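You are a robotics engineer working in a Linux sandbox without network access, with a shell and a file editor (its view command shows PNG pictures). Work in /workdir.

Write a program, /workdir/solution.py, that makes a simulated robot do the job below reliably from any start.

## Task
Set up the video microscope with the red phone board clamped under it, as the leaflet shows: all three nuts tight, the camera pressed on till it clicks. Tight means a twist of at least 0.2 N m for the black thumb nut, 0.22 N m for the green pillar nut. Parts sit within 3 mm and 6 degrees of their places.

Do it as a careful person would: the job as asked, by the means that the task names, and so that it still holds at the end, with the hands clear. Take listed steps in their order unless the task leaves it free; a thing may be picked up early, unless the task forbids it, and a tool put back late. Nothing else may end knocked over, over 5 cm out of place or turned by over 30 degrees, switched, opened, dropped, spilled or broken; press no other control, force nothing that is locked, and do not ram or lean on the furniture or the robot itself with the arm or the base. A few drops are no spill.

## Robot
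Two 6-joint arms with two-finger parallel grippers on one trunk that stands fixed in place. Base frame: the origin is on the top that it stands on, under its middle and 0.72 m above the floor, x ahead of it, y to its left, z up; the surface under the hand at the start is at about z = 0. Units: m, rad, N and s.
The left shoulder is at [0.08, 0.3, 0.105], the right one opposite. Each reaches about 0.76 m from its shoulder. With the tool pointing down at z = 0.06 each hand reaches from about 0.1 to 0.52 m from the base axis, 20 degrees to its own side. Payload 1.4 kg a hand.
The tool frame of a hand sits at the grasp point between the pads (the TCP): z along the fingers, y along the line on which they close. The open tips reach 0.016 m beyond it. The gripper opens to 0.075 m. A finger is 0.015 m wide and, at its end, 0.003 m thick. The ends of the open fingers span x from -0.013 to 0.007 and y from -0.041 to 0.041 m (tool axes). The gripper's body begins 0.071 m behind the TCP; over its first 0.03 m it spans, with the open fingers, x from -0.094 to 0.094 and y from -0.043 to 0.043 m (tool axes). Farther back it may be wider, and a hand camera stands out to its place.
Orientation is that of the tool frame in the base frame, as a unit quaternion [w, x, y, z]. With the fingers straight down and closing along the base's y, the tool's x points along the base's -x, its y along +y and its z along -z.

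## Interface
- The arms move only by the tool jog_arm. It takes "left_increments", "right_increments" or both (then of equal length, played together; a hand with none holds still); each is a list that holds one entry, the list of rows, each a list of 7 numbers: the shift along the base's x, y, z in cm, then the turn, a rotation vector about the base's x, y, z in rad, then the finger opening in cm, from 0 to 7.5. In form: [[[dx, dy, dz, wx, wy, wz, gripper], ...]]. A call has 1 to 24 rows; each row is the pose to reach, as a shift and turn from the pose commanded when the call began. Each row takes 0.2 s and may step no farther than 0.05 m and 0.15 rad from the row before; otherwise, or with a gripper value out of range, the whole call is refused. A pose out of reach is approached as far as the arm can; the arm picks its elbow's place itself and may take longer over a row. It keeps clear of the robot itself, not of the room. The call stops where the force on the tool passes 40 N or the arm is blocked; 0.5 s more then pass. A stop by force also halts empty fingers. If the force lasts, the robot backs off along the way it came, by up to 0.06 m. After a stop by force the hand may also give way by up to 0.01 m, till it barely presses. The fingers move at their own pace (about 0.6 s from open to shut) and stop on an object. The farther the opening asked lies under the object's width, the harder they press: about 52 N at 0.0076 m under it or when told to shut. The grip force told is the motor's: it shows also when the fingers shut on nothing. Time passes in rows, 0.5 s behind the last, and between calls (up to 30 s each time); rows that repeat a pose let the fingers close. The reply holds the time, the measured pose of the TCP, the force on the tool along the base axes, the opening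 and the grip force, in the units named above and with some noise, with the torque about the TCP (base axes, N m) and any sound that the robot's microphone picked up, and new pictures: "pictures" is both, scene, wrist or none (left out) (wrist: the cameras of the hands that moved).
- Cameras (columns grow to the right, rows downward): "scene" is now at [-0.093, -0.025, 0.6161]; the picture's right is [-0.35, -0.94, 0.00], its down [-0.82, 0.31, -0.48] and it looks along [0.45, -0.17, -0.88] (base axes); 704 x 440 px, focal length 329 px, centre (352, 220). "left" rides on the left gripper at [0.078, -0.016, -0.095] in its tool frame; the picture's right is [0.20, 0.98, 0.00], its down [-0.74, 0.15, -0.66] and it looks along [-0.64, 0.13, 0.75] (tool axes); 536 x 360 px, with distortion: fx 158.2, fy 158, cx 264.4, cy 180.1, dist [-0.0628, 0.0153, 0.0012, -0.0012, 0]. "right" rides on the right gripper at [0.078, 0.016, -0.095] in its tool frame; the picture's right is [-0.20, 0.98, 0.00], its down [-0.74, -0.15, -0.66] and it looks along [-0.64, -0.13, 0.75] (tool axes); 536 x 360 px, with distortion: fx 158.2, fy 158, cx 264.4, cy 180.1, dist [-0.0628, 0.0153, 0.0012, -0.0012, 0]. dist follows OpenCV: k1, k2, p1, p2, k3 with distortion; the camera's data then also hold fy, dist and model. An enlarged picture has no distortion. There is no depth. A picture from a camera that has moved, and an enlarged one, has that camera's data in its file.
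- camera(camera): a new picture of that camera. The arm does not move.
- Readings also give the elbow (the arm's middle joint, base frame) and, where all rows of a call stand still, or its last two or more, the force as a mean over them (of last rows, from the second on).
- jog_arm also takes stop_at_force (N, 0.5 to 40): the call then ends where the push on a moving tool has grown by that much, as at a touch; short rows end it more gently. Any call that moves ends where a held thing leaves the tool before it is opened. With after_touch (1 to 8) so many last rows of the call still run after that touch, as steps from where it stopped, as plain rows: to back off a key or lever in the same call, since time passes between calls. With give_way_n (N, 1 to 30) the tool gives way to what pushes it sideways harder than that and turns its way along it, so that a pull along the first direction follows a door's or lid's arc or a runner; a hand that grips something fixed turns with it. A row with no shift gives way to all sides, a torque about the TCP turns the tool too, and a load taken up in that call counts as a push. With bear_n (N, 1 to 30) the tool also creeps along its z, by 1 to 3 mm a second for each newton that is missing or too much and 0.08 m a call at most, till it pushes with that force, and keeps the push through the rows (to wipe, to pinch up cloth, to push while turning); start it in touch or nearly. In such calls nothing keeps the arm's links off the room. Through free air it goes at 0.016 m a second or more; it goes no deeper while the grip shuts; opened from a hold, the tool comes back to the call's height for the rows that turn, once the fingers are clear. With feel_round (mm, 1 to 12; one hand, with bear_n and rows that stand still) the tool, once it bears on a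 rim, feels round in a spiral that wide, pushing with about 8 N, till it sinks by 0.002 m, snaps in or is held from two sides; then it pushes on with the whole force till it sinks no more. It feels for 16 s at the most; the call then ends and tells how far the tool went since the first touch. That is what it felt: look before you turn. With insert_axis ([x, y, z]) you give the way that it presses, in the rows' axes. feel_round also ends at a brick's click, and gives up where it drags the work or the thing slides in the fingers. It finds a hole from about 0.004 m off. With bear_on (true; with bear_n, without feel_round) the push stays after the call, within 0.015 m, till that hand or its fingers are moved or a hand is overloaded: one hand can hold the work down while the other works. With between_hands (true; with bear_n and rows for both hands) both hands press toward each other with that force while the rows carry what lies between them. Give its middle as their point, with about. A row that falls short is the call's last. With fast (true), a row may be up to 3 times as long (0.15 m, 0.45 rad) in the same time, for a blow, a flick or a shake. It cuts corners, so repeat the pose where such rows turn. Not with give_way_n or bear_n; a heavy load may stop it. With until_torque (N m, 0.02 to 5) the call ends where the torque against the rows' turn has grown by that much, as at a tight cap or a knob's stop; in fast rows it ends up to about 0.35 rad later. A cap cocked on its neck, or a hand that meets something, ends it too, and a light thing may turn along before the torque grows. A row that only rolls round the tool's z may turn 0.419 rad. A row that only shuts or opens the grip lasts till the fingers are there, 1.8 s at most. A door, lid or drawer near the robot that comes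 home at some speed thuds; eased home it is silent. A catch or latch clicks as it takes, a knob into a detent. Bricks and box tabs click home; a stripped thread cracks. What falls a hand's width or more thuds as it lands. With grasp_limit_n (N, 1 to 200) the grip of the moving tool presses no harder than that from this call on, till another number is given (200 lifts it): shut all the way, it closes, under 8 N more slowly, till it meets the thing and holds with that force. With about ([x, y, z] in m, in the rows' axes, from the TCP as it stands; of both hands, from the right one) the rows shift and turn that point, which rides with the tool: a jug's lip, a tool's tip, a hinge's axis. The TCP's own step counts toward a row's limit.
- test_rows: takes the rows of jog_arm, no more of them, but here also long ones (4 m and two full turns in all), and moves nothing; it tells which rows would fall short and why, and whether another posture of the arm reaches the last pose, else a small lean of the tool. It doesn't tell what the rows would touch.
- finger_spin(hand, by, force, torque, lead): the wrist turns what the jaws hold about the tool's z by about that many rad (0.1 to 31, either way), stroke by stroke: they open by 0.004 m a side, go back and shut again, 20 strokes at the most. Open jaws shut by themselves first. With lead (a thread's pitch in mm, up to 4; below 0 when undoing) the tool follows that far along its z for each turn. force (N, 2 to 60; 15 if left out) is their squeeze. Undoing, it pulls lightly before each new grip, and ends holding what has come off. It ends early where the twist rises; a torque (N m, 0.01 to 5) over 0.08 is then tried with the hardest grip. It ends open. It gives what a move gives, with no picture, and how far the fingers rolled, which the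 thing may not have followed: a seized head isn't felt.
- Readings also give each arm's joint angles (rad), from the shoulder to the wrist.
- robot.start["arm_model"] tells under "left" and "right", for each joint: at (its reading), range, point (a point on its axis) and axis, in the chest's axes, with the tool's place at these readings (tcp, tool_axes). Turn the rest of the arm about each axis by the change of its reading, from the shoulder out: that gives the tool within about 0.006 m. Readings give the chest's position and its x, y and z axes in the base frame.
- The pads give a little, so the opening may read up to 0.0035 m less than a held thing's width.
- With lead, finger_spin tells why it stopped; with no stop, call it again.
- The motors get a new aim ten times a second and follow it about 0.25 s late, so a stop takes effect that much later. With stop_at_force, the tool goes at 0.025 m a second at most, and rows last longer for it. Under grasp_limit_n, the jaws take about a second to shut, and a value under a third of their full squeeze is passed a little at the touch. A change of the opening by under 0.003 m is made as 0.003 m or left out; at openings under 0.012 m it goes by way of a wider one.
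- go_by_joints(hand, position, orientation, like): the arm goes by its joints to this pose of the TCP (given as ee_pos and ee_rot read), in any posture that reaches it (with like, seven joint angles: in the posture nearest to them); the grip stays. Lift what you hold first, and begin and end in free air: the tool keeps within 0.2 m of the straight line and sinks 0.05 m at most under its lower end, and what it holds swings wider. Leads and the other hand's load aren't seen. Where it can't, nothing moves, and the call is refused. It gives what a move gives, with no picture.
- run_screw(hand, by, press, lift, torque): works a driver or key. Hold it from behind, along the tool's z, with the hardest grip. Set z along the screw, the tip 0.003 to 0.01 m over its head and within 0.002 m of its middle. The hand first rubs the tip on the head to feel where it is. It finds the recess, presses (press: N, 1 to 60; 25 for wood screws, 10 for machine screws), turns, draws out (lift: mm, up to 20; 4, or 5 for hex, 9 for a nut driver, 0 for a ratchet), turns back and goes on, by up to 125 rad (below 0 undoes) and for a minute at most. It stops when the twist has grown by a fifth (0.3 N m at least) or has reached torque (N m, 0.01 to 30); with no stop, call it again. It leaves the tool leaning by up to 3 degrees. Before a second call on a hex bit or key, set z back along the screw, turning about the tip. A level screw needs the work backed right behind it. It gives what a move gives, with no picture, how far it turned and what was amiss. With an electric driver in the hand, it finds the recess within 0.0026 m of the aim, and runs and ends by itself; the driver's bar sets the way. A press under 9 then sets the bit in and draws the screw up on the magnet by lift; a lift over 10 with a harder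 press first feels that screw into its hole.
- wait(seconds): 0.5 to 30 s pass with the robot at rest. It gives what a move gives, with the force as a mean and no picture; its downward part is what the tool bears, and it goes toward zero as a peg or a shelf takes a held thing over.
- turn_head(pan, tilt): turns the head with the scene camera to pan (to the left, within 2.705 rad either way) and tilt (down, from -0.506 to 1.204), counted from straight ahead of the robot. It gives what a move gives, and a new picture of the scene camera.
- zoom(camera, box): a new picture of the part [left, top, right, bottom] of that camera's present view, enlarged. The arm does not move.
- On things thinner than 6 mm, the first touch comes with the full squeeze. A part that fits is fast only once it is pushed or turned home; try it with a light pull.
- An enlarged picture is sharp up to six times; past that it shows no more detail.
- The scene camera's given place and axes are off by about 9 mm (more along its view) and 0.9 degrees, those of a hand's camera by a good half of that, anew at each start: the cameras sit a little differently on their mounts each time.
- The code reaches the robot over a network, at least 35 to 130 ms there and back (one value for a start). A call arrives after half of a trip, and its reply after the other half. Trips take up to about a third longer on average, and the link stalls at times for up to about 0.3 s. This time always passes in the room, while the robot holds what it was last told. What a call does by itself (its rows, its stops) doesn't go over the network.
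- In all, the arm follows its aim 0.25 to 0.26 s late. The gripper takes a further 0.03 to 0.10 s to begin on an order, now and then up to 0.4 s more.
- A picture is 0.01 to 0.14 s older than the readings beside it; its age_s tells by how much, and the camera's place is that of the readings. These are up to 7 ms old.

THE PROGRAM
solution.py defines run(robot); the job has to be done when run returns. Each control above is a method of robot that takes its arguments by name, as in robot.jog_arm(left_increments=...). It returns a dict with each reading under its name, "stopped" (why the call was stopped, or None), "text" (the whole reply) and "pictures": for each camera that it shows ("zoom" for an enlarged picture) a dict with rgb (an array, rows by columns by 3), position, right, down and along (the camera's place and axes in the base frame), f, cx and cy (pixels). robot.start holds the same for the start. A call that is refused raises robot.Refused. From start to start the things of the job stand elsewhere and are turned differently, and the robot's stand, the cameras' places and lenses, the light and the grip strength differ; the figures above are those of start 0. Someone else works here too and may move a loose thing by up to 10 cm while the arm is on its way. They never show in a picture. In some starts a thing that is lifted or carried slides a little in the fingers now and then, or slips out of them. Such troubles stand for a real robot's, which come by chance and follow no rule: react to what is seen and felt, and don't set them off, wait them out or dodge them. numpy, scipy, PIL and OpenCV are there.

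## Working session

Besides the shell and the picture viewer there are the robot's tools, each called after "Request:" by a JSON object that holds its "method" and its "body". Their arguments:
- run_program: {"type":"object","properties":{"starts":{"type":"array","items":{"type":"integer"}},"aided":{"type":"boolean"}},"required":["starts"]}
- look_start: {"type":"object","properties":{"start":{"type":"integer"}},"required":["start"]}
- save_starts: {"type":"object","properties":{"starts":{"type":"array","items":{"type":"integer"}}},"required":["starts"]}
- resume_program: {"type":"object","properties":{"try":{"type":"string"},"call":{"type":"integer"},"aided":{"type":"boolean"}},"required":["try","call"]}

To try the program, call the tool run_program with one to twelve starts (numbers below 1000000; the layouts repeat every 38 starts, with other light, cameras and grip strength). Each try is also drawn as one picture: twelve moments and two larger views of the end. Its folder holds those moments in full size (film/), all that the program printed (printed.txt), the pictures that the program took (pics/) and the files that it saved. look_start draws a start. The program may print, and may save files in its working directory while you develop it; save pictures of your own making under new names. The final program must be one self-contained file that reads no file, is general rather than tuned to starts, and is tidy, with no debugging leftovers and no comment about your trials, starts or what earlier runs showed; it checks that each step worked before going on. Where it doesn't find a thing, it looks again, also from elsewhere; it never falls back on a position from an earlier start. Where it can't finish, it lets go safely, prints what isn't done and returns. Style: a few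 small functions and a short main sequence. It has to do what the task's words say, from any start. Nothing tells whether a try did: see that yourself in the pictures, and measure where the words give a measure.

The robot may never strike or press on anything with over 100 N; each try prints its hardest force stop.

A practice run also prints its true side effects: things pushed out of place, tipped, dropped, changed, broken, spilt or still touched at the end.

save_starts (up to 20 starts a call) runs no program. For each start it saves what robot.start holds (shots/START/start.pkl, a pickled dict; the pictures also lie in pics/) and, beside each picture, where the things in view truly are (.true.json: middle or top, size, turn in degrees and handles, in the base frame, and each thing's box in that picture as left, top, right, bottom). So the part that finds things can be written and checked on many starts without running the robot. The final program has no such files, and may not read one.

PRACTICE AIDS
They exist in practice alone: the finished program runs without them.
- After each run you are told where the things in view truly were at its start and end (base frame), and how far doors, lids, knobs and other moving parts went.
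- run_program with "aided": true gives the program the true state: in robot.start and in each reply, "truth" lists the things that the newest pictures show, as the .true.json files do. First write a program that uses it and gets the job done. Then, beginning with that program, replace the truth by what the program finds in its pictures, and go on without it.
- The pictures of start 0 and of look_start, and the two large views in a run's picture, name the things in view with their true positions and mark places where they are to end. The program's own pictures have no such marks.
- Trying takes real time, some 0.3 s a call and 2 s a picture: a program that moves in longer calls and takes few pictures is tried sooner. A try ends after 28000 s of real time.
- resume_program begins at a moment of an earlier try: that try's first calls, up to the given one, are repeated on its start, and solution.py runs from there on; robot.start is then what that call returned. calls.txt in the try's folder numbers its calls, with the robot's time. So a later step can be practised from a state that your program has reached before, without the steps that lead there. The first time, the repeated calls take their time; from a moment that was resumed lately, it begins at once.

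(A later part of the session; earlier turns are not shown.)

```bash
cd /workdir; cat dev/src/85_skills.py
```

```text
# ---------------------------------------------------------------- picking and placing

STAND_DECK = 22.9                                 # just over the blocks of the clamps
NUDGED, FALLEN = spread((12, 12, 0.3), (0.003, 0.003, 0.2)), spread((8, 8, 4), (0.1, 0.1, 0.2))


def in_hand(part, slide, across=0.4):
    """The doubt about a held part that may have slid that far between the fingers, mostly downward."""
    carry, down = lever(part.local[:3, 3]), np.r_[part.parent.T[2, :3] * (slide, 0, slide), 0, 0, 0]
    return carry @ (spread((across * slide, 0.1, across * slide), (0.004, 0.025 * slide, 0.004)) + np.outer(down, down)) @ carry.T


def over(part, goal, height):
    """The tool's pose that holds the part that high over its goal."""
    T = lifted(goal, height)
    return part.parent.eased(T @ inv(part.local), T[:3, 3]) if height > part.seat.snug + 4 else T @ inv(part.local)


def look_at_held(bench, part):
    """Looks how the part hangs in the fingers."""
    bench.look(part.parent.camera, [part], {part: in_hand(part, 8.0, 0.6)})


def take_hold(plan):
    """Shuts the fingers on the part. That centres it between them, and squares it up unless it jams on its edges."""
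    part, arm = plan.part, plan.arm
    arm.grip(0, plan.pinch.squeeze)
    excess = arm.width + 1.5 - plan.pinch.width
    if not -3.5 < excess < 3.5 + 22 * abs(plan.skew):
        part.dropped = True
        part.loosen(NUDGED)
        raise Trouble(f'the fingers did not shut on the {part.name}')
    x, _, z, _, pitch, _ = gap(pose(), inv(part.T @ plan.approach) @ arm.T)
    part.put(arm, arm.T @ inv((plan.approach if excess > 5 else plan.grasp) @ pose((x, 0, z), ry(pitch))), spread(0, 0))
    part.loosen(in_hand(part, 0.5, 1.2 + 15 * abs(plan.skew)) + spread(0, 0.1 * abs(plan.skew)))
    arm.held, arm.held_width, arm.clicked = part, arm.width, False


def make_sure(bench, plan, margin=12):
    """Looks from the hand, or else from the head, whether the part still lies where the plan has it."""
    part, arm = plan.part, plan.arm
    part.loosen(spread((1, 1, 0), (0, 0, 0.02)))
    slack, round_it = {part: FALLEN if part.dropped else NUDGED}, np.concatenate([part.corners + margin * rz(k * PI / 2)[0] for k in range(4)])
    if hidden(bench, plan, arm.q, part.T):
        bench.look(bench.head, [part], slack, round_it)
    else:
        part.found = bool(bench.look(arm.camera, [part], {**slack, arm: SWAY}, round_it))
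    if not part.found or norm(gap(part.origin @ plan.grasp, part.T @ plan.grasp)[:3]) > 12:
        bench.plan = None if part.found else plan
        raise Trouble(f'the {part.name} is not where it was')


def fetch(bench, plan):
    """Goes to the part, makes sure of it from close by, if need be over what is in the way, and takes hold of it."""
    part, arm = plan.part, plan.arm
    part.local = part.local @ plan.pick_turn
    part.origin = part.T
    before = backed(part.T @ plan.approach, STANDOFF)
    higher = (arm.solve(lifted(before, rise)) for rise in range(20, 140, 20) if hidden(bench, plan, arm.joints(before), part.T))
    for q in islice((q for q in higher if q is not None and not hidden(bench, plan, q, part.T) and bench.clearance(arm, [q], plan.opening)[0] > 5), 1):
        bench.travel(arm, q, plan.opening)
        make_sure(bench, plan)
    bench.travel(arm, arm.joints(before), plan.opening)
    for distance in (14, 0, 0):
        make_sure(bench, plan, distance)
        miss = arm.settle(backed(part.T @ plan.approach, distance), np.array([1.5, 1.5, 0.8]) + distance)
        if miss > 5 + distance:
            arm.line(backed(arm.T, STANDOFF - distance), 8.0)
            part.found = False
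            raise Trouble(f'something is in the way at the {part.name}')
        if miss < 2.2 and not distance:
            break
    part.origin = part.T
    take_hold(plan)


def lift(bench, plan):
    """Raises the held part clear of the table, or of its guide, and looks how it hangs."""
    part, arm = plan.part, plan.arm
    rise = part.seat.entry + 14 - part.miss[2] if part.near_seat else STANDOFF + part.origin[2, 3] - part.T[2, 3]
    while rise > 0 and arm.solve(lifted(arm.aimed, rise)) is None:
        rise -= 2
    arm.line(lifted(arm.aimed, max(rise, 0)), 8.0)
    part.loosen(in_hand(part, 0.6))
    look_at_held(bench, part)
    bench.look(bench.head, [part], {arm: SWAY})


def attend(bench, plan):
    """Takes the idle hand to where its camera sees the held part and its seat from another side than the working one."""
    part, arm, idle = plan.part, plan.arm, plan.arm.other
    spot, work = part.seat.T[:3, 3] + UP * part.seat.entry, [plan.goal @ pose(R=rz(-k * plan.sweep / 3)) @ plan.grasp for k in range(4)]
    beside = [arm.q, *(arm.joints(backed(lifted(T, plan.drop), back)) for T in work[:4 if plan.sweep else 1] for back in (0, STANDOFF))]
    side = unit((arm.camera.T[:3, 3] - spot)[:2])
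    points = np.r_[apply(lifted(plan.goal, part.seat.entry + 6), part.shape.sketch), apply(plan.goal, part.shape.sketch)]
    bodies = bench.scene(part) + arm.bodies(arm.q)

    def cost(way):
        return abs(norm(way) - 240) / 200 + 2 * abs(unit(way)[2] - 0.5) + abs(unit(way[:2]) @ side) / 2

    choices = outlooks(bench, idle, spot, cost, [q for q in beside if q is not None])
    shown = [in_sight(idle, q, points, bodies + idle.bodies(q)[:1]).mean() - k / 200 for k, q in enumerate(choices)]
    try:
        if choices:
            bench.swing(idle, choices[np.argmax(shown)])
    except Trouble:
        bench.park(idle)


def see_stand(bench, arm):
    """Makes sure of the stand, which slides easily, from the idle hand and the head, or else from the working hand."""
    stand = bench.stand
    stand.loosen(spread((0.1, 0.1, 0), (0, 0, 0.001)))
    seen = bench.look(arm.other.camera, [stand], {stand: NUDGED / 4, arm.other: SWAY}) + bench.look(bench.head, [stand], {stand: NUDGED / 4})
    if not (seen or bench.look(arm.camera, [stand], {stand: NUDGED / 4})):
        find_again(bench, stand)
        raise Trouble('the stand has shifted')


def watch(bench, plan):
    """Looks at the held part and what it is to go on, from both hands and from the head."""
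    part, arm, stand = plan.part, plan.arm, bench.stand
    see_stand(bench, arm)
    spot = part.seat.T[:3, 3] + UP * part.seat.entry
    marks = [t for t in bench.things if t is stand or t.seated and t.shape.distance(apply(inv(t.T), spot[None]))[0] < 45]
    near = np.r_[part.corners, spot + np.array([(x, y, -min(spot[2] - 10, 45)) for x in (-20, 20) for y in (-20, 20)])]
    part.loosen(in_hand(part, 0.5))
    look_at_held(bench, part)
    bench.look_round(arm, [*marks, part], {arm: SWAY}, near)


def allow_for_slide(bench, plan):
    """Makes sure that the hand has room at the seat with the part as it now hangs."""
    actual = replace(plan, grasp=inv(plan.part.local))
    if norm(gap(plan.grasp, actual.grasp) * (1, 1, 1, 50, 50, 50)) > 6:
        cost, plan.drop = seat_cost(bench, actual, plan.goal)
        if cost == np.inf:
            raise Trouble(f'the {plan.part.name} has slid too far in the fingers')


def carry(bench, plan):
    """Brings the held part close over its seat."""
    part, arm, entry = plan.part, plan.arm, plan.part.seat.entry
    allow_for_slide(bench, plan)
    stops = [arm.joints(over(part, plan.goal, entry + rise)) for rise in (26, 20, 14, 8)]
    stops = [q for q in stops if q is not None and arm.nimble(q)]
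    if not stops:
        raise Trouble(f'the {part.name} cannot be held over its place')
    bench.travel(arm, stops[0])
    part.seat.allow_for_play()
    attend(bench, plan)
    watch(bench, plan)
    allow_for_slide(bench, plan)
    arm.settle(over(part, plan.goal, entry + 6), 1.5)
    watch(bench, plan)


def wiggle(bench, plan, T, size, depth, hopping=False):
    """Rubs the held part round about the tool pose T, pressing lightly so that it drops into its guide, and lets it sink."""
    arm, axis, path = plan.arm, pose(apply(T, plan.part.local[:3, 3])), []
    way, twist = bench.chance.uniform(0, 2 * PI), (0.015 if size > 2 else 0.04) * (plan.part.symmetry < ROUND)
    for k in range(18):
        reach = size * math.sin(1.26 * k) * (not hopping)
        shift = pose(reach * rz(way + 0.29 * k)[:, 0] - 1.5 * UP, rz(twist * math.sin(0.9 * k)))
        hop = hopping * size / 400 * bench.chance.choice((-1, 1), 6) * bench.chance.uniform(0.6, 1.3, 6)
        path.append(arm.pushing(axis @ shift @ inv(axis) @ T, axis[:3, 3], 0.7) + hop)
    arm.send(arm.along(T, 2.5) + path + arm.along(lifted(T, -depth), 1.6, start=lifted(T, -3)))


def resting_height(plan):
    """How high over its seat the part is when the hand can take it no lower."""
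    part, seat = plan.part, plan.part.seat
    tips = apply(inv(part.local), fingers(round(plan.arm.width)).corners)[:, 2].min()
    return seat.thread or (3.0 if seat.click else max(plan.drop, -tips))


def beside_stud(plan, attempt):
    """Feels whether a nut that has gone down hangs free instead of resting on its thread."""
    part, arm = plan.part, plan.arm
    arm.line(lifted(arm.T, -part.miss[2] - 2.5), 2.0)
    free = part.miss[2] < 2.3 - attempt / 3
    arm.relax()
    if free:
        arm.loosen(SWAY)
    return free


def enter(bench, plan):
    """Gets the part into its guide. Where it catches, it is raised and tried again close by."""
    part, arm, level = plan.part, plan.arm, plan.part.seat.snug
    for attempt in range(20):
        goal = pose(0.6 * math.sqrt(attempt) * rz(2.4 * attempt)[:, 0]) @ plan.goal
        arm.glide(over(part, goal, level + 4))
        end = min(resting_height(plan), level)
        wiggle(bench, plan, over(part, goal, level), 4.0, min(7, level - end + 4), (attempt + (part.symmetry == ROUND)) % 2)
        down = part.miss[2] < max(level - 3.2, end + 1.5 + attempt / 20)
        if down and not (part.seat.twist and beside_stud(plan, attempt)):
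            return
        arm.line(lifted(arm.T, level + 6 - part.miss[2]), 4.0)
        if part.seat.twist and part.miss[2] < level - 1.5:
            return arm.relax()
        if down or attempt % 3 == 1:
            watch(bench, plan)
    raise Trouble(f'the {part.name} does not go onto its guide')


def lay(bench, plan):
    """Holds a part that is too thin to feel its pocket just over it, and shifts it till it is seen to be in line."""
    part, arm = plan.part, plan.arm
    for attempt in range(5):
        arm.settle(over(part, plan.goal, max(resting_height(plan), 1.5) + 1.0), np.array([0.4, 0.4, 0.9]))
        watch(bench, plan)
        if np.abs(part.corners - apply(plan.goal, part.shape.corners))[:, :2].max() < 0.55 + attempt / 10:
            return


def slide(bench, plan):
    """Follows the guide down. Where the part sticks, it is rocked and held more loosely."""
    part, arm, stuck = plan.part, plan.arm, 0
    while (way := part.miss[2] - resting_height(plan)) > 1.8 and stuck < 4:
        before = part.miss[2]
        arm.line(lifted(arm.T, -min(way + 3, 10)), 2.0)
        if before - part.miss[2] < min(way - 1.8, 4):
            stuck += 1
            if part.seat.let_go and part.symmetry > 1:
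                arm.grip(0, 4)
            wiggle(bench, plan, arm.T, 1.0, 4)
    if way > max(part.seat.let_go - plan.drop, 4) or norm(part.miss[:2]) > 6:
        raise Trouble(f'the {part.name} does not go down')
    plan.drop = max(part.miss[2], 0) * bool(part.seat.let_go)


def screw_down(plan):
    """Turns a nut clockwise, stroke by stroke, till three strokes running have ended against its twist."""
    part, arm, goal, tight = plan.part, plan.arm, plan.goal, 0
    shares = np.linspace(0, 1, int(plan.sweep / 0.13) + 2)
    arc = [arm.joints(lifted(goal, 0.5 - 2 * share) @ pose(R=rz(-plan.sweep * share)) @ plan.grasp) for share in shares]
    for _ in range(int(2.5 * part.seat.thread * 2 * PI / plan.sweep)):
        arm.opening = plan.pinch.width + 9
        reached = np.argmin([norm(q - arm.q) for q in arc])
        arm.send([arm.target, *joint_steps(arm.q, arc[reached], 10.0, 0.1)[1:-1], *arc[reached::-1]])
        arm.opening = 0
        try:
            arm.send([arm.target, *arc[1:]], until_torque=part.seat.twist + 0.1)
            tight = 0
        except Stopped as stop:
            tight = tight + 1 if 'torque' in str(stop) else 0
        part.put(arm, lifted(goal, part.seat.thread / 2), spread(1.0, 0.01))
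        if tight == 3:
            part.loose = False
            return
    raise Trouble(f'the {part.name} does not come tight')


def press_on(plan):
    """Pushes the part straight down, harder and harder, till it clicks."""
    part, arm = plan.part, plan.arm
    for force in range(4, 39, 2):
        T = over(part, plan.goal, part.miss[2])
        arm.send(joint_steps(arm.target, arm.pushing(T, part.middle, force), 8.0, 0.05)[1:])
        if arm.clicked:
            return
    raise Trouble(f'the {part.name} does not click')


def let_go(plan, host):
    """Opens the fingers and draws them back."""
    part, arm = plan.part, plan.arm
    arm.relax()
    arm.held = None
    part.attach(host)
    part.loose &= not (part.seat.click and arm.clicked)
    arm.grip(min(max(plan.pinch.width, arm.width) + 8, WIDE_OPEN))
    arm.line(backed(arm.aimed, STANDOFF), 8.0)


def touchdown(bench, plan):
    """The tool's pose at which the part as it now hangs meets the table at its stopover, level if that can be done."""
    part, goal = plan.part, plan.stopover @ plan.seat_turn
    level = pick_cost(bench, replace(plan, grasp=inv(part.local), skew=0), goal, [part]) < np.inf
    tool = goal @ (inv(part.local) if level else plan.grasp)
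    return lifted(tool, apply(goal, part.shape.corners)[:, 2].min() - apply(tool @ part.local, part.shape.corners)[:, 2].min())


def set_down(bench, plan):
    """Carries the held part to its stopover and leaves it there."""
    part, arm = plan.part, plan.arm
    bench.travel(arm, arm.joints(lifted(touchdown(bench, plan), STANDOFF)))
    look_at_held(bench, part)
    tool = touchdown(bench, plan)
    arm.settle(lifted(tool, 6), 2.5)
    arm.line(lifted(tool, -4), 2.0)
    let_go(plan, None)
    part.put(None, levelled(part.T, plan.stopover @ plan.seat_turn), spread((2, 2, 0.1), (0.001, 0.001, 0.04)))
    part.rest = part.T[2, 3] * part.upright


def vantages(bench, arm, point):
    """Leaves the hand where it is, then takes it out of the way, then to other places from which it sees the point."""
    yield
    bench.park(arm)
    yield
    for q in outlooks(bench, arm, point)[:9:4]:
        bench.travel(arm, q)
        yield


def check(bench, plan):
    """Looks whether the part sits on its seat, from elsewhere too if it does not show at once or seems to be off."""
    part, seat, arm, doubts = plan.part, plan.part.seat, plan.arm, 0
    astray = spread((2, 2, 1 + max(plan.drop / 2, min(seat.entry, 25) / 3)), 0.05)
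    seat.allow_for_play()
    for _ in vantages(bench, arm, apply(seat.T, part.shape.middle)):
        see_stand(bench, arm)
        part.put(seat.host, seat.T, spread((0.7, 0.7, 1.2), 0.02))
        part.found = part in bench.look_round(arm, [seat.host, part], {part: astray})
        doubts += part.found and not part.home
        if part.home or doubts == 2:
            break
    if not part.found:
        part.lose()
    part.loose |= bool(seat.twist) and not part.home
    part.seated = part.home and not part.loose


def pushers(bench, part, point, way):
    """Ways for fingertips to stand against that point of a seated flat part's edge, just over the blocks of the clamps.

    One finger of the open hand takes a long side; the nearly shut hand takes an end, astride the stud.
    """
    low, opening = STAND_DECK - part.seat.T[2, 3], 13 if way[1] else part.pinches[0].width + 9
    for arm, side, tilt in product(bench.arms, (1, -1), TILTS[4:]):
        pinch = Pinch(opening, low, low + 2.5)
        tool = pinch.tool(side, tilt)
        pad = apply(tool, PAD)
        reach = (pad[pad[:, 2] < pinch.high] @ way).max() if way[1] else -opening / 2
        yield Plan(part, arm, pinch, pose(point - reach * way) @ tool, abs(tilt))


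def push_edge(bench, part, point, way, distance):
    """Pushes a flat part that way, from that distance till that point of its edge is in its place."""
    def costed(plan):
        end = part.seat.T @ plan.grasp
        start = pose(-(distance + 4) * ahead) @ end
        return replace(plan, cost=plan.cost + strain(bench, plan.arm, [end, start, backed(start, STANDOFF)], plan.pinch.width, [part]))

    ahead = part.seat.T[:3, :3] @ way
    for plan in cheapest(map(costed, pushers(bench, part, point, way)))[:1]:
        arm, start = plan.arm, pose(-(distance + 4) * way) @ plan.grasp
        bench.travel(arm, arm.joints(backed(part.seat.T @ start, STANDOFF)), plan.pinch.width)
        for height in (8, 0):
            bench.look(arm.camera, [bench.stand], {arm: SWAY})
            if arm.settle(lifted(part.seat.T @ start, height), np.array([1.5, 1.5, 0.7]) + height) > 5 + height:
                arm.line(backed(arm.T, STANDOFF), 8.0)
                return arm
        for beyond in (2, 3.5, 5, 6.5):
            arm.line(part.seat.T @ pose(beyond * way) @ plan.grasp, 0.8)
            if gap(part.seat.T @ plan.grasp, arm.T)[:3] @ ahead > 0.8:
                break
        arm.line(lifted(part.seat.T @ start, 2), 3.0)
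        arm.line(backed(arm.aimed, STANDOFF), 8.0)
        return arm


def nudge(bench, plan):
    """Pushes a flat part that rides on its guides in between them, each time where its edge stands out most."""
    part, (x, y, _) = plan.part, plan.part.shape.hi
    points = np.array([(0, y, 0), (0, -y, 0), *((side * x, along, 0) for side in (1, -1) for along in (0, 22, -22))])
    ways = -np.sign(points) * np.where(points[:, :1], (1, 0, 0), (0, 1, 0))
    for _ in range(6):
        out = dots(points - apply(inv(part.seat.T) @ part.T, points), ways) - np.abs(points[:, 1] * ways[:, 0]) / 100
        if part.seated or not part.found or out.max() > 9:
            return
        k = np.argmax(out + bench.chance.normal(0, 0.25, len(out)))
        check(bench, replace(plan, arm=push_edge(bench, part, points[k], ways[k], max(out[k], 0)) or plan.arm))
```

```bash
cd /workdir; cat dev/src/50_arm.py dev/src/30_kin.py
```

```text
# ---------------------------------------------------------------- arms and cameras

# How far the joints may be from their readings: for good, in one posture, and after one move.
JOINT_ERROR = np.array([[15, 15, 18, 35, 35, 50], [4, 4, 5, 7, 7, 7], [1.8, 0.6, 0.6, 1, 1.5, 2]]) / 1000
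SWAY = np.diag((3 * JOINT_ERROR[1]) ** 2)                              # and now and then, as after a touch
PARKED = np.array([0.0, -0.7, 1.55, 0.6, 0.0, 0.0])
STIFFNESS = np.array([80, 80, 80, 10, 10, 10]) * 1000.0                # of the joints, in N mm per rad
SHAKE = 0.011, -0.009, 0.007, -0.005, 0.0035, -0.002, 0, 0
MOST_SAG, WIDE_OPEN, FULL_SQUEEZE = 12.0, 75.0, 200


class Stopped(Trouble):
    """A move ended before its last row."""


class Arm:
    """One arm. Its poses and joint angles are true ones, as far as they are known, not those that it reads."""

    def __init__(self, robot, belief, hand):
        self.robot, self.belief, self.hand = robot, belief, hand
        self.errors, self.slot = np.zeros(18), belief.claim(self, np.diag(JOINT_ERROR.ravel() ** 2))
        self.foot = pose((60, 300 * SIDE[hand], 0))
        self.mount = Frame(belief, None, self.foot, spread(3.5, (0.012, 0.012, 0)))
        self.other, self.held, self.held_width, self.clicked = None, None, 0.0, False
        self.read(robot.start)
        self.aim, self.sag, self.opening = self.reading, np.zeros(6), WIDE_OPEN
        self.camera = Camera(robot, belief, hand, self, spread(4.5, 0.006))

    def read(self, reply):
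        j, mirror = reply[self.hand + '_joint angles'], -SIDE[self.hand]
        q = np.array([mirror * j[0], j[1], j[3], j[4], mirror * (j[5] - PI / 2), mirror * j[6]])
        J, miss = jacobian(q)[:3], 1000 * np.array(reply[self.hand + '_ee_pos']) - (self.foot @ fk(q))[:3, 3]
        self.reading = q + J.T @ np.linalg.solve(J @ J.T + np.eye(3) * 200 ** 2, miss)
        self.width = 1000 * reply[self.hand + '_width']
        self.clicked |= any(line.startswith('heard') and ('snap' in line or 'click' in line) for line in reply.get('text', '').split('\n'))

    def tool(self, q):
        return self.mount.T @ fk(q)

    def joints(self, T):
        return ik(inv(self.mount.T) @ T)

    @property
    def offset(self):
        return self.errors.reshape(3, 6).sum(0)

    @property
    def q(self):
        return self.reading + self.offset

    @property
    def T(self):
        return self.tool(self.q)

    @property
    def target(self):
        """Where the joints would come to rest if nothing held them back."""
        return self.aim + self.offset - self.sag

    @property
    def aimed(self):
        return self.tool(self.target)

    def nudge(self, change):
        self.errors = self.errors + change

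    def slope(self):
        H = lever(self.T[:3, 3] - self.mount.T[:3, 3]) @ self.mount.slope()
        H[:, self.slot] = np.tile(jacobian(self.q), 3)
        return H

    def loosen(self, cov):
        self.belief.fade(slice(self.slot.start + 6, self.slot.start + 12), 1.0, cov)

    def leeway(self, q):
        """How far the joints are from their ends."""
        return min((q - self.offset - Q_LOW).min(), (Q_HIGH - q + self.offset).min())

    def nimble(self, q):
        """Whether the arm is well away from its ends, from full stretch, and from having its hand over its own foot."""
        return self.leeway(q) > 0.015 and q[2] > 0.44 and links(q)[3] @ rz(q[0])[:, 0] > 45

    def solve(self, T, margin=0.02):
        q = self.joints(T)
        return q if q is not None and self.leeway(q) > margin and q[2] > 0.45 else None

    def eased(self, T, point):
        """The pose T, leant a little about that point if the wrist does not bend far enough for it."""
        q = self.joints(T)
        excess = 0 if q is None else q[3] - self.offset[3] - Q_HIGH[3] + 0.03
        for lean in np.arange(0.02, 0.17, 0.02) if 0 < excess < 0.3 else ():
            leant = pose(point, rot(-lean * rz(q[0])[:, 1])) @ pose(-point) @ T
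            if self.solve(leant, 0.03) is not None:
                return leant
        return T

    def take(self, reply):
        """Takes in the readings after a move; the arm that holds still creeps, too."""
        for arm in (self, self.other):
            before = arm.reading
            arm.read(reply)
            move = gap(fk(before), fk(arm.reading))
            kept = np.repeat([1, math.exp(-(norm(move[:3]) / 250) ** 2 - (norm(move[3:]) / 0.7) ** 2), 0], 6)
            arm.errors *= kept
            arm.belief.fade(arm.slot, kept, np.diag(JOINT_ERROR.ravel() ** 2 * (1 - kept ** 2)))

    def send(self, path, **options):
        """Runs through these joint angles, one row each."""
        while path:
            aims, begin = [q - self.offset + self.sag for q in path[:24]], fk(self.aim)
            lead = joint_steps(self.aim, aims[0], 46.0, 0.142)[1:-1]
            aims, path = (lead + aims)[:24], path[24 - len(lead):]
            rows = [[*map(float, gap(begin, fk(q)) * (0.1, 0.1, 0.1, 1, 1, 1)), self.opening / 10] for q in aims]
            try:
                reply = self.robot.jog_arm(**{self.hand + '_increments': [rows]}, **options)
            except self.robot.Refused as refusal:
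                raise Trouble(f'a move was refused: {refusal}') from refusal
            self.take(reply)
            self.aim = aims[-1]
            stop = reply['stopped'] or 'out of reach' in reply['text'] and 'a pose was out of reach'
            if stop:
                self.aim = self.reading
                self.take(self.robot.wait(seconds=1.0))
            if self.held and not self.opening and self.width < self.held_width - 5:
                lost, self.held = self.held, None
                lost.lose()
                raise Trouble(f'the {lost.name} slipped out of the fingers')
            if stop or 'leant on' in reply['text']:
                raise Stopped(stop or 'the arm touched something')

    def along(self, T, step=25.0, turn=0.1, start=None):
        """Joint angles on the straight line to T."""
        start = self.aimed if start is None else start
        way = gap(start, T)
        count = int(max(norm(way[:3]) / step, norm(way[3:]) / turn)) + 1
        path = [self.solve(moved(start, way * (k + 1) / count), -0.01) for k in range(count)]
        if any(q is None for q in path):
            raise Trouble('a pose is out of reach')
        return path

    def line(self, T, step=25.0, **options):
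        self.send(self.along(T, step), **options)

    def swing(self, *stops):
        """Goes straight in joint angles from each stop to the next, slowing down at each."""
        self.sag = np.zeros(6)
        path = [self.target]
        for stop in stops:
            steps = joint_steps(path[-1], stop, 32.0, 0.13)
            path += [(3 * steps[0] + steps[1]) / 4, *steps[1:-1], (steps[-2] + 3 * stop) / 4, stop]
        self.send(path[1:])

    def glide(self, T):
        """Goes to T and ends with a dying shake, which keeps friction from leaving an error and moves the tool as little as can be."""
        path = self.along(T, 12.0)
        J = jacobian(path[-1])[:3] * np.array([[1], [1], [2]])
        signs = min(product((1, -1), (1.3,), (1.3, -1.3), *[(1, -1)] * 3), key=lambda s: norm(J @ s))
        self.send(path + [path[-1] + size * np.array(signs) for size in SHAKE])

    def settle(self, T, within):
        """Goes to T through free air, and allows from then on for the sag that shows there. Gives how far off it ends."""
        for _ in range(3):
            self.glide(T)
            miss = gap(self.T, T)
            if max(norm(miss[:3] / within), norm(miss[3:]) / (0.01 * np.max(within))) < 1:
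                break
            self.sag = self.sag + 0.85 * joint_moves(self.q, miss, 35.0)
            self.sag *= MOST_SAG / max(norm(jacobian(self.q) @ self.sag * LEVERAGE), MOST_SAG)
        return norm(miss[:3])

    def pushing(self, T, point, force):
        """The joint angles to aim at, for the tool to stand at T and push that point straight down with that force."""
        q = self.along(T, start=T)[0]
        return q - force * (lever(point - T[:3, 3]) @ jacobian(q))[2] / STIFFNESS

    def relax(self):
        """Stops pushing."""
        self.line(self.T, 6.0)

    def grip(self, opening, squeeze=FULL_SQUEEZE):
        self.opening, self.sag = opening, np.zeros(6)
        with suppress(Stopped):
            self.send([self.target] * (3 if squeeze == FULL_SQUEEZE else 8), grasp_limit_n=squeeze)

    def bodies(self, q):
        """The arm at those joint angles, as shapes with their poses; the fingers come first, the foot last."""
        shoulder, elbow, _, root, T = links(q)
        frames = [T, T] + [pose(point, rz(q[0]) @ ry(q[1:k].sum())) for point, k in ((root, 4), (elbow, 3), (shoulder, 2))]
        shapes = fingers(round(self.width), 1.5), PALM, WRIST_MOTOR, FORE_LINK, UPPER_LINK
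        return [*zip(shapes, self.mount.T @ frames), (FOOT, self.foot)]

    def spine(self, q):
        """Points along the upper arm, the forearm and the hand at those joint angles."""
        shoulder, elbow, wrist, root, T = links(q)
        return apply(self.foot, np.r_[np.linspace(shoulder, elbow, 5)[:-1], np.linspace(elbow, wrist, 4), np.linspace(root, T[:3, 3], 4)])

    def balls(self, q, opening):
        """Balls that fill the arm at those joint angles, eight for its forearm and wrist first."""
        _, elbow, wrist, root, T = links(q)
        hand, motor = hand_balls(round(opening), -16 * SIDE[self.hand]), pose(root, rz(q[0]) @ ry(q[1:4].sum()))
        centres = np.r_[np.linspace(elbow, wrist, 6), apply(motor, [(-69, 0, -2), (-64, 0, -20)]), apply(T, hand[:, :3])]
        return np.c_[apply(self.mount.T, centres), np.r_[np.linspace(55, 42, 6), 34, 34, hand[:, 3]]]


class Camera(Frame):
    def __init__(self, robot, belief, name, parent, cov):
        self.robot, self.name, self.lens = robot, name, robot.start['pictures'][name]
        super().__init__(belief, parent, inv(parent.T) @ told_pose(self.lens), cov)
        self.size = np.array(self.lens['rgb'].shape[1::-1])

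    def pixels(self, points):
        """Where the points lie in its whole picture."""
        v = apply(inv(self.T), points)
        v = np.clip(v[:, :2] / np.maximum(v[:, 2:], 1.0), -2, 2)
        k1, k2 = self.lens['dist'][:2] if 'dist' in self.lens else (0, 0)
        r2 = dots(v, v)[:, None]
        return v * (1 + k1 * r2 + k2 * r2 ** 2) * self.lens['f'] + (self.lens['cx'], self.lens['cy'])

    def recall(self, view):
        view.T = self.T

    def face(self, points):
        """Whether any of the points lie in its picture."""
        return (np.abs(self.pixels(points) / self.size - 0.5) < 0.47).all(1).any()

    def enlarge(self, corner, size):
        box = [int(round(v)) for v in (*corner, *(corner + size))]
        return self.robot.zoom(camera=self.name, box=box)['pictures']['zoom']

    def zoom(self, points, margin=8.0):
        """An enlarged picture of the points."""
        pixels = np.clip(self.pixels(points), 0, self.size)
        lo, hi = pixels.min(0), pixels.max(0)
        margin *= self.lens['f'] / norm(np.mean(points, 0) - self.T[:3, 3])
        size = self.size * np.clip(((hi - lo + 2 * margin) / self.size).max(), 1 / 6, 0.8)
        return View(self.enlarge(np.clip((lo + hi - size) / 2, 0, self.size - size), size), self.T)


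class Head(Camera):
    """The scene camera; it rides on the pose that the robot tells for it."""

    def __init__(self, robot, belief):
        self.told = told_pose(robot.start['pictures']['scene'])
        super().__init__(robot, belief, 'scene', Frame(belief, None, self.told, spread(0, 0)), spread(8.0, 0.012))

    def turn(self, pan, tilt=1.0):
        picture = self.robot.turn_head(pan=pan, tilt=tilt)['pictures']['scene']
        self.parent.local = self.told = told_pose(picture)
        self.loosen(spread(0.2, 0.0005))
        return picture

    def mosaic(self, pan, points, times=3):
        """The whole view at that pan, pieced together from enlarged pictures where the points lie."""
        whole = self.turn(pan)
        rgb = cv2.resize(np.ascontiguousarray(whole['rgb']), None, fx=times, fy=times)
        whole = dict(whole, rgb=rgb, **{key: whole[key] * times for key in ('f', 'cx', 'cy')})
        pixels, tile = self.pixels(points), self.size / times
        for cell in np.unique(pixels[((pixels > 0) & (pixels < self.size)).all(1)] // tile, axis=0):
            part = self.enlarge(np.clip(cell * tile - 2, 0, self.size - tile - 4), tile + 4)
            k, (x, y), (width, height) = whole['f'] / part['f'], (cell * self.size).astype(int), self.size
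            M = np.c_[np.eye(2) * k, [whole[c] - 0.5 - k * (part[c] - 0.5) - at for c, at in (('cx', x), ('cy', y))]]
            piece, plain = cv2.warpAffine(part['rgb'], M, (width, height), borderMode=cv2.BORDER_REPLICATE), rgb[y:y + height, x:x + width]
            plain[:] = np.minimum(piece * (plain.mean((0, 1)) / piece.mean((0, 1))), 255)
        return View(whole, self.T)

    def recall(self, view):
        """Takes the head to stand as it did for that view."""
        self.parent.local = view.told
        view.T = self.T

    def face(self, points):
        """Turns to the points, unless they are well in view."""
        self.parent.local, point = self.told, points.mean(0)
        if np.abs(self.pixels(point[None])[0] / self.size - 0.5).max() > 0.33:
            way = point - self.T[:3, 3]
            self.turn(math.atan2(way[1], way[0]), float(np.clip(math.atan2(-way[2], norm(way[:2])), 0.6, 1.15)))
        return True
# ---------------------------------------------------------------- kinematics

SIDE = {'left': 1, 'right': -1}
SHOULDER, UPPER_ARM, FOREARM, FOREARM_BEND, WRIST, HAND = 105.0, 264.0, 252.2, 0.2405, 74.0, np.array([44.0, 0.0, 166.3])
Q_LOW = np.array([-2.58, -1.535, 0.035, -1.535, -1.535, -2.059])
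Q_HIGH = np.array([2.58, 2.059, 3.054, 1.535, 1.535, 2.059])
LEVERAGE = np.repeat([1.0, 160.0], 3)             # weighs a turn of the tool against a shift


def links(q):
    """The shoulder, elbow, wrist and hand points, and the tool's pose, at these joint angles, as seen from the arm's foot."""
    R = rz(q[0])
    shoulder = SHOULDER * UP + 20 * R[:, 0]
    elbow = shoulder + UPPER_ARM * (R @ ry(q[1])[:, 2])
    wrist = elbow + FOREARM * (R @ ry(q[1] + q[2] - FOREARM_BEND)[:, 2])
    R = R @ ry(q[1] + q[2] + q[3])
    root = wrist + WRIST * R[:, 2]
    R = R @ rx(q[4]) @ rz(q[5])
    return shoulder, elbow, wrist, root, pose(root + R @ HAND, R)


def fk(q):
    return links(q)[4]


def ik(T):
    """Joint angles for that tool pose (limits are not checked), or None out of reach."""
    w = T[:3, 3] - T[:3, :3] @ HAND - SHOULDER * UP
    turn = math.atan2(w[1], w[0])
    M = rz(-turn) @ T[:3, :3]
    pitch = math.atan2(M[0, 2], M[2, 2]) % (2 * PI)
    out, up = math.hypot(w[0], w[1]) - 20 - WRIST * math.sin(pitch), w[2] - WRIST * math.cos(pitch)
    c = (out * out + up * up - UPPER_ARM ** 2 - FOREARM ** 2) / (2 * UPPER_ARM * FOREARM)
    if abs(c) > 1:
        return None
    bend = math.acos(c)
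    lean = math.atan2(out, up) - math.atan2(FOREARM * math.sin(bend), UPPER_ARM + FOREARM * c)
    bend += FOREARM_BEND
    return np.array([turn, lean, bend, pitch - lean - bend, -math.asin(np.clip(M[1, 2], -1, 1)), math.atan2(M[1, 0], M[1, 1])])


def jacobian(q):
    """The tool's move (shift, turn) for each joint's turn."""
    shoulder, elbow, wrist, root, T = links(q)
    R = rz(q[0])
    axes = np.array([UP, R[:, 1], R[:, 1], R[:, 1], R @ ry(q[1] + q[2] + q[3])[:, 0], T[:3, 2]])
    points = np.array([shoulder - 20 * R[:, 0], shoulder, elbow, wrist, root, root])
    return np.c_[np.cross(axes, T[:3, 3] - points), axes].T


def joint_steps(a, b, step, turn):
    """Joint angles from a to b, close enough that the tool goes and turns no farther than that between two."""
    speeds = [jacobian(a + (b - a) * share) @ (b - a) for share in (0, 0.25, 0.5, 0.75, 1)]
    count = max(max(norm(v[:3]) / step, norm(v[3:]) / turn, np.abs(b - a).max() / 0.2) for v in speeds)
    return list(np.linspace(a, b, int(count) + 2))


def joint_moves(q, moves, damping):
    """Turns of the joints that move the tool about so, without the large ones that a stretched arm would need."""
    J = jacobian(q) * LEVERAGE[:, None]
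    return moves * LEVERAGE @ J @ np.linalg.inv(J.T @ J + damping ** 2 * np.eye(6))
```

```bash
cd /workdir; cat dev/src/25_search.py dev/src/15_models.py
```

```text
# ---------------------------------------------------------------- finding things by colour and outline

def tones(rgb):
    """Colours as two ratios and a brightness, all logarithmic."""
    red, green, blue = np.moveaxis(np.log(np.asarray(rgb, np.float32) + 15), -1, 0)
    return np.stack([red - green, blue - green, np.maximum(np.maximum(red, green), blue)], -1)


def likeness(seen, expected):
    """How well tones agree, from 0 to 1; shade and shine change a colour's depth more than its hue."""
    d, depth = seen - expected, np.hypot(expected[..., 0], expected[..., 1])
    width = 0.085 + 0.07 * (expected[..., 2] < 4.35)
    deeper = dots(d[..., :2], unit(expected[..., :2])) ** 2
    hue = (dots(d[..., :2], d[..., :2]) - deeper) / (width + 0.17 * depth) ** 2
    return np.exp(-0.5 * (hue + deeper / (width + 0.36 * depth) ** 2 + (d[..., 2] / 0.5) ** 2))


def is_mat(seen):
    d = seen - tones(TABLE_COLOUR)
    return (np.hypot(d[..., 0], d[..., 1]) < 0.075) & (d[..., 2] > -0.9) & (d[..., 2] < 0.4)


TABLE_GRID = np.array([(x, y, 0.0) for x in range(-60, 760, 20) for y in range(-900, 700, 20)])


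class Survey:
    """A wide view of the table, and which of its pixels show the bare mat, the robot, or a thing already found."""

    def __init__(self, camera, view, robot_bodies):
        self.camera, self.view, self.bodies = camera, view, robot_bodies
        colours = self.lookup(view.rgb, view.project(TABLE_GRID[view.inside(view.project(TABLE_GRID))]))
        mat = TABLE_COLOUR
        for width in (0.09, 0.06, 0.04):
            alike = colours[np.hypot(*(tones(colours) - tones(mat))[:, :2].T) < width]
            mat = np.median(alike, axis=0) if len(alike) else mat
        self.rgb = cv2.transform(cv2.GaussianBlur(view.rgb, (0, 0), 1.0), np.diag(TABLE_COLOUR / mat))
        self.mat = np.concatenate([is_mat(tones(rows)) for rows in np.array_split(self.rgb, 12)])
        self.robot, self.covered = np.zeros_like(self.mat), np.zeros_like(self.mat)
        for shape, T in robot_bodies:
            for solid in shape.solids:
                self.robot |= self.outline(solid, T, 3)
        _, labels, stats, _ = cv2.connectedComponentsWithStats(np.uint8(self.robot & ~self.mat))
        self.robot &= (stats[:, cv2.CC_STAT_AREA] > 0.02 * labels.size)[labels]          # a small patch beside a link is no part of it
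        self.explained = self.robot & ~self.mat

    def outline(self, solid, T, margin):
        mask, corners = np.zeros(self.mat.shape, np.uint8), apply(T, solid.corners)
        corners = corners[(corners - self.view.T[:3, 3]) @ self.view.T[:3, 2] > 15]
        if len(corners):
            hull = cv2.convexHull(np.clip(self.view.project(corners), -20000, 20000).astype(np.int32))
            cv2.fillConvexPoly(mask, hull, 1)
            cv2.polylines(mask, [hull], True, 1, int(2 * margin * self.view.scale(corners.mean(0))) + 1)
        return mask > 0

    def explain(self, shape, T):
        for solid in shape.solids:
            mask = self.outline(solid, T, 4)
            self.covered |= mask
            self.explained[mask] |= likeness(tones(self.rgb[mask]), tones(0.85 * solid.colour)) > 0.1

    def lookup(self, image, pixels):
        at = np.clip(np.round(pixels).astype(int), 0, self.view.size - 1)
        return image[at[..., 1], at[..., 0]]

    def blots(self, shape, height):
        """Places at that height of the patches that show neither the mat nor anything known, and how well their sizes suit the shape."""
        odd = cv2.morphologyEx(np.uint8(~(self.mat | self.covered | self.robot)), cv2.MORPH_OPEN, np.ones((5, 5)))
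        _, _, stats, centres = cv2.connectedComponentsWithStats(odd)
        places = self.view.on_level(centres[1:], height)
        areas = stats[1:, cv2.CC_STAT_AREA] / np.array([self.view.scale(place) for place in places]) ** 2
        return places, np.exp(-np.log(areas / shape.radius ** 2 / 1.5) ** 2)

    def candidates(self, shape, lie, turns, most):
        """Places where the shape's colours fill the space over its footprint and the mat lies round it, the likeliest first."""
        middle, floor, cells = apply(lie, shape.middle), apply(lie, shape.corners)[:, 2].min(), int(1.3 * shape.radius / 3) + 4
        patch = np.stack(np.meshgrid(*[3.0 * np.arange(-cells, cells + 1)] * 2, [-3000]), -1).reshape(-1, 3)
        depth = cast([(shape, lie)], middle + 3000 * UP, unit(patch))[0].reshape(2 * cells + 1, -1)
        footprint = np.isfinite(depth)
        height = np.median(middle[2] - floor + 3000 - depth[footprint])
        grid = np.stack(np.meshgrid(np.arange(-80, 800, 3.0), np.arange(-950, 750, 3.0), floor), -1)[:, :, 0]
        colours = {tuple(solid.colour) for solid in shape.solids if solid.radius > 0.3 * shape.radius} - {BRIGHT}
        like, mat, sighted = np.ones(grid.shape[:2], np.float32), np.zeros(grid.shape[:2], np.float32), False
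        for share in (0.2, 0.5, 0.85) if height > 12 else (0.7,):
            pixels = self.view.project(grid + UP * share * height)
            seen, bare = tones(self.lookup(self.rgb, pixels)), self.lookup(self.mat, pixels)
            known = ~self.lookup(self.explained, pixels) & self.view.inside(pixels)
            alike = np.max([likeness(seen, tones(0.85 * np.array(colour))) for colour in colours], 0)
            like = np.where(known, np.minimum(like, ndimage.grey_closing(2 * alike * ~bare, 3)), like)
            mat, sighted = np.maximum(mat, np.where(known, bare, 0.4)), sighted | known
        away = 3 * ndimage.distance_transform_edt(~footprint) - 0.2 * height
        strength = np.zeros(like.shape)
        for turn in turns:
            inner, rim = (ndimage.rotate(mask / mask.sum(), -math.degrees(turn), reshape=False, order=1) for mask in (footprint, (away > 2) & (away < 11)))
            filled, unseen = cv2.filter2D(like * sighted, -1, inner), cv2.filter2D(np.float32(~sighted), -1, inner)
            filled += np.minimum(0.4 * unseen, filled) - 0.7 * cv2.filter2D(like * sighted, -1, rim)
            strength = np.maximum(strength, filled * np.minimum(1.6 * cv2.filter2D(mat, -1, rim), 1))
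        peaks = (strength == ndimage.maximum_filter(strength, int(shape.radius / 3) + 3)) & (strength > max(0.05, 0.3 * strength.max()))
        return grid[peaks][np.argsort(-strength[peaks])[:most]]

    def agreement(self, shape, T, shifts):
        """How much the picture looks like the shape at T, for each of these level shifts."""
        view, middle = self.view, apply(T, shape.middle)
        corners, rim = view.project(apply(T, shape.corners)), 5 * view.scale(middle)
        lo, hi = corners.min(0) - rim, corners.max(0) + rim
        step = math.sqrt(np.prod(hi - lo) / 400)
        pixels = np.stack(np.meshgrid(np.arange(lo[0], hi[0], step), np.arange(lo[1], hi[1], step)), -1)
        _, colour, owner = cast([(shape, T)], view.T[:3, 3], view.rays(pixels.reshape(-1, 2)))
        inside = (owner == 0).reshape(pixels.shape[:2])
        distance, nearest = ndimage.distance_transform_edt(~inside, return_indices=True)
        used = distance <= max(rim / step, 1)
        expected, inside = tones(colour).reshape(*inside.shape, 3)[nearest[0], nearest[1]][used], inside[used]
        at = pixels[used] + (view.project(middle + shifts) - view.project(middle))[:, None]
        like = likeness(tones(self.lookup(self.rgb, at)), expected) * ~self.lookup(self.mat, at)
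        like = np.where(self.lookup(self.explained, at) | ~view.inside(at, 0), 0.25, like)
        return like[:, inside].mean(1) - 0.7 * like[:, ~inside].mean(1)

    def find(self, thing, lie, others):
        """The best fit of a thing that lies so, turned any way, with its merit. What has fallen may lie aslant or on top of something."""
        shape, symmetry, aslant = thing.shape, thing.symmetry if lie[2, 2] > 0.7 else 1, 0.012 + 0.09 * thing.dropped
        reach = np.linspace(-1, 1, 9) * max(0.22 * shape.radius, 6)
        shifts = np.array([(x, y, 0) for x in reach for y in reach])
        turns = np.arange(0, 2 * PI / symmetry - 0.01, min(11 / shape.radius, 0.26))
        blots, suits = self.blots(shape, apply(lie, shape.middle)[2])
        guesses = []
        for place in (*self.candidates(shape, lie, turns, 5), *blots[np.argsort(-suits)[:min(3, (suits > 0.4).sum())]]):
            for turn in turns:
                T = pose(R=rz(turn)) @ lie
                T[:2, 3] += (place - apply(T, shape.middle))[:2]
                agreement = self.agreement(shape, T, shifts)
                guesses.append((agreement.max(), pose(shifts[agreement.argmax()]) @ T))
        best, tried = (0.0, None), []
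        for _, T in sorted(guesses, key=lambda guess: -guess[0]):
            if len(tried) < 6 and all(norm(gap(T, U) * (1, 1, 1, 0, 0, 30)) > 14 for U in tried):
                tried.append(T)
                T = pose(shifts[self.agreement(shape, T, shifts).argmax()]) @ T
                doubt = max(2.5, 0.04 * shape.radius)
                cov = spread((doubt, doubt, 2 + 6 * thing.dropped), (aslant, aslant, 0.07 if len(turns) > 1 else 0.001))
                fit = locate(self.view, shape, T, cov, others)
                merit = fit.score * self.agreement(shape, fit.T, np.zeros((1, 3)))[0] * (fit.count > 12)
                best = max(best, (merit, fit), key=lambda found: found[0])
        return best


# ---------------------------------------------------------------- the kit

WHITE, BLACK, STEEL, GREY = (228, 230, 230), (62, 62, 68), (185, 188, 194), (118, 125, 145)
TEAL, RED, GOLD, ORANGE = (60, 160, 175), (160, 65, 65), (215, 185, 90), (210, 110, 55)
GREEN, BLUE, YELLOW, BRIGHT = (40, 140, 72), (30, 72, 158), (235, 215, 95), (250, 255, 255)
PILLAR_X, PILLAR_TOP, STUD_Y, STUD_TOP = 83.0, 199.0, 66.0, 46.5


def corner_guides(inner, outer, start, z0, z1, colour):
    """The four L-shaped guides round a seat."""
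    legs = (inner[0], outer[0], start[1], outer[1]), (start[0], outer[0], inner[1], outer[1])
    return [Solid(rect(sx * x0, sx * x1, sy * y0, sy * y1), z0, z1, colour, fillet=0.3)
            for sx in (1, -1) for sy in (1, -1) for x0, x1, y0, y1 in legs]


def pin(radius, x, y, z0, z1):
    return Solid(disc(radius, x, y), z0, z1, STEEL, edges=False)


def sleeve(height, colour):
    return Solid(square(30, 2), 0, height, colour, holes=[(square(20.5), 0)], fillet=0.1)


def nut(radius, hub, bore, colour):
    return Shape([Solid(disc(radius), 5, 15, colour, holes=[(disc(bore), 0)], fillet=0.6), Solid(disc(hub), 0, 5, colour, fillet=0.4)])


def stand_shape():
    """Its origin is on the table under the middle of the board's seat, and x points at the pillar."""
    solids = [Solid(rect(-55, 105, -100, 100, 10), 0, 16, WHITE, fillet=1.5),
              *corner_guides((29.2, 52.7), (31.5, 55.5), (16.5, 40.5), 16, 20.6, BLACK),
              Solid(square(20, 0, PILLAR_X), 16, 172, (235, 238, 242), metal=True),
              Solid(square(20, 0, PILLAR_X), 172, 177, (200, 203, 210), top=square(14, 0, PILLAR_X), edges=False),
              pin(4, PILLAR_X, 0, 177, PILLAR_TOP)]
    for side in (1, -1):
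        solids += [Solid(rect(-10, 10, 57.1 * side, 90 * side), 16, 22.6, BLACK, fillet=0.3),
                   pin(3, 0, STUD_Y * side, 22.6, STUD_TOP), pin(2.5, 0, 83 * side, 22.6, 30)]
    return Shape(solids)


STAND = stand_shape()
CRADLE = Shape([Solid(rect(-28, 28, -52, 52, 3), 0, 5, TEAL, fillet=0.3),
                *corner_guides((20.25, 46.2), (23.4, 49.4), (13.3, 39.2), 5, 7, TEAL)])
BOARD = Shape([Solid(rect(-19.9, 19.9, -46, 46, 1.5), 0, 1.7, RED, fillet=0.2), Solid(rect(-14.3, 15.1, 11.7, 35.5), 1.7, 2.6, STEEL),
               Solid(rect(2.5, 15.2, -12.3, 6.6), 1.7, 2.6, STEEL), Solid(rect(-12.8, 1.4, -30.4, -15.9), 1.7, 2.2, BLACK)])
CLAMP = Shape([Solid(rect(-10, 10, -25, 24), 0, 8, GOLD, holes=[(disc(3.6), 0), (disc(3, 0, 17), 0)], fillet=0.3)])
THUMB_NUT, PILLAR_NUT = nut(13.1, 6, 3.3, BLACK), nut(17.1, 7.7, 4.3, GREEN)
LONG_SPACER, SHORT_SPACER = Shape([sleeve(55, BLACK)]), Shape([sleeve(20, ORANGE)])
WASHER = Shape([Solid(disc(16), 0, 5, (195, 198, 208), holes=[(disc(4.6), 0)], fillet=0.3, metal=True)])
LAMP = Shape([sleeve(22, WHITE), Solid(rect(-56, -15, -8, 8), 0, 12, WHITE, fillet=0.8),
              Solid(disc(29, -PILLAR_X), 0, 16, WHITE, holes=[(disc(18.9, -PILLAR_X), 0)], fillet=0.5),
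              Solid(disc(26.9, -PILLAR_X), 16, 16.2, YELLOW, holes=[(disc(20.9, -PILLAR_X), 16)])])
FOCUS_ARM = Shape([sleeve(40, GREY), Solid(rect(-42, -15, -13, 13), 0, 40, GREY, fillet=1.5),
                   Solid(rect(-60, -42, -9, 9), 0, 18, GREY, fillet=0.5),
                   Solid(disc(26, -PILLAR_X), 0, 18, GREY, holes=[(disc(18.4, -PILLAR_X), 0)], fillet=0.1),
                   Solid(disc(12), -25, 25, BLACK, at=pose((-29, 0, 22), rx(PI / 2)))])
BRACKET = Shape([sleeve(24, BLACK), Solid(rect(-8, 8, -26, -15), 0, 24, BLACK, fillet=0.5),
                 Solid(rect(-10.4, 10.4, -143, -26), 0, 24, BLACK, holes=[(rect(-7.6, 7.6, -140, -28.6), 5)], fillet=0.3)])
LENS = Shape([Solid(disc(18), 0, 35, BLACK), Solid(disc(22), 35, 66.8, BLACK), Solid(disc(22), 66.8, 69.4, BRIGHT),
              Solid(disc(22), 69.4, 75.5, BLACK, fillet=0.3), Solid(disc(12.4), 75.5, 84, BLACK),
              Solid(disc(12.4), 84, 86, STEEL, top=disc(9.7)), Solid(disc(9), 86, 86.1, (45, 55, 125))])
CAMERA = Shape([Solid(disc(22), 0, 26.1, BLUE), Solid(disc(22), 26.1, 27.6, BRIGHT), Solid(disc(22), 27.6, 36, BLUE),
                Solid(disc(22), 36, 40, BLUE, top=disc(19)), Solid(disc(12), 40, 40.1, (80, 80, 88))])
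MONITOR = Shape([Solid(rect(-7, 7, -55, 55), 0, 78, WHITE, fillet=2, metal=True),
                 Solid(rect(23.9, 73.7, -48.8, 48.8), 7, 7.2, (55, 65, 62), at=pose(R=ry(-PI / 2)))])
BLOCK = Shape([Solid(rect(-13, 13, -42, 42, 3), 0, 8, BLACK, fillet=0.5)])
HOLDER = Shape([Solid(rect(-18, 18, -40, 40, 2), 0, 4, BLACK, fillet=0.4),
                *[Solid(rect(7.7 * side, 11 * side, -35, 35), 4, 17, BLACK, fillet=0.4) for side in (1, -1)]])


# ---------------------------------------------------------------- the robot's own shape

FINGER = np.array([[-62, -95, 3.5, 30], [-45, -59.5, 3, 21.9], [-10.9, -27.8, 0.4, 7.8], [16, -5.3, 0, 3.2]])
FINGER_EDGE, TIP = 7.0, 16.0        # FINGER's rows: z, least x, inner and outer face; its other edge is straight


@lru_cache(maxsize=64)
def fingers(opening, grown=0.0):
    """The two fingers in the tool frame."""
    solids = []
    for side in (1, -1):
        levels = [rect(x - grown, FINGER_EDGE + grown, side * (opening / 2 + inner), side * (opening / 2 + outer + grown))
                  for _, x, inner, outer in FINGER]
        solids += [Solid(levels[k], FINGER[k, 0], FINGER[k + 1, 0] + grown * (k == 2), (50, 50, 54), top=levels[k + 1],
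                         fillet=0.8, edges=k > 0 and not grown) for k in range(3)]
    return Shape(solids)


def bar(radius, z0, z1, x=0.0, y=0.0, at=None):
    return Solid(square(2 * radius, radius / 2) + (x, y), z0, z1, BLACK, at=at, edges=False)


PALM = Shape([Solid(rect(-99, 9, -48, 48), -112, -60, BLACK, edges=False), bar(33, -170, -112, -44), bar(44, -255, -165, -44),
              Solid(rect(9, 100, -28, 28), -122, -97, BLACK, edges=False)])
UPPER_LINK, FORE_LINK = Shape([bar(36, -32, 190), bar(50, 190, 305)]), Shape([bar(36, -25, 285, -55)])
WRIST_MOTOR = Shape([Solid(rect(-96, -30, -33, 33), -48, 33, BLACK, edges=False)])
FOOT = Shape([bar(40, 0, 135), Solid(rect(-37, 37, -101, 101), 0, 8, BLACK, edges=False)])
FOOT_ZONE, COLUMN_ZONE = Zone((0, -68, 42), (0, 68, 42), 42), Zone((0, 0, 60), (0, 0, 100), 58)    # the robot keeps out of these
MAST = Shape([bar(54, 0, 15), bar(38, 15, 70), bar(24, 50, 560, at=pose(R=ry(-0.31)))]), pose((14, 0, 0))


@lru_cache(maxsize=64)
def hand_balls(opening, camera_y):
    """Balls (x, y, z, radius) that fill the gripper and its camera, in the tool frame."""
    balls = []
    for z in (14.4, 9, 2, -6, -15, -25, -37, -50):
        x, inner, outer = (np.interp(z, FINGER[:, 0], FINGER[:, k]) for k in (1, 2, 3))
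        r = (outer - inner) / 2
        balls += [(u, side * (opening / 2 + inner + r), z, r) for side in (1, -1)
                  for u in np.linspace(x + r, FINGER_EDGE - r, 3 if z > 0 else 5)]
    balls += [(x, y, -77, 15) for x in np.linspace(-82, -8, 5) for y in (-30, -10, 10, 30)]
    balls += [(x, side * (opening / 2 + 16), -64, 12) for x in (-83, -44, -5) for side in (1, -1)]
    balls += [(-44, 0, -112, 32), (-44, 0, -145, 32), (-82, 0, -102, 14), (-44, 0, -180, 44)]
    return np.array(balls + [(79, camera_y, -97, 13), (92, camera_y, -117, 13), (58, camera_y / 2, -110, 14), (26, 0, -110, 14)])
```

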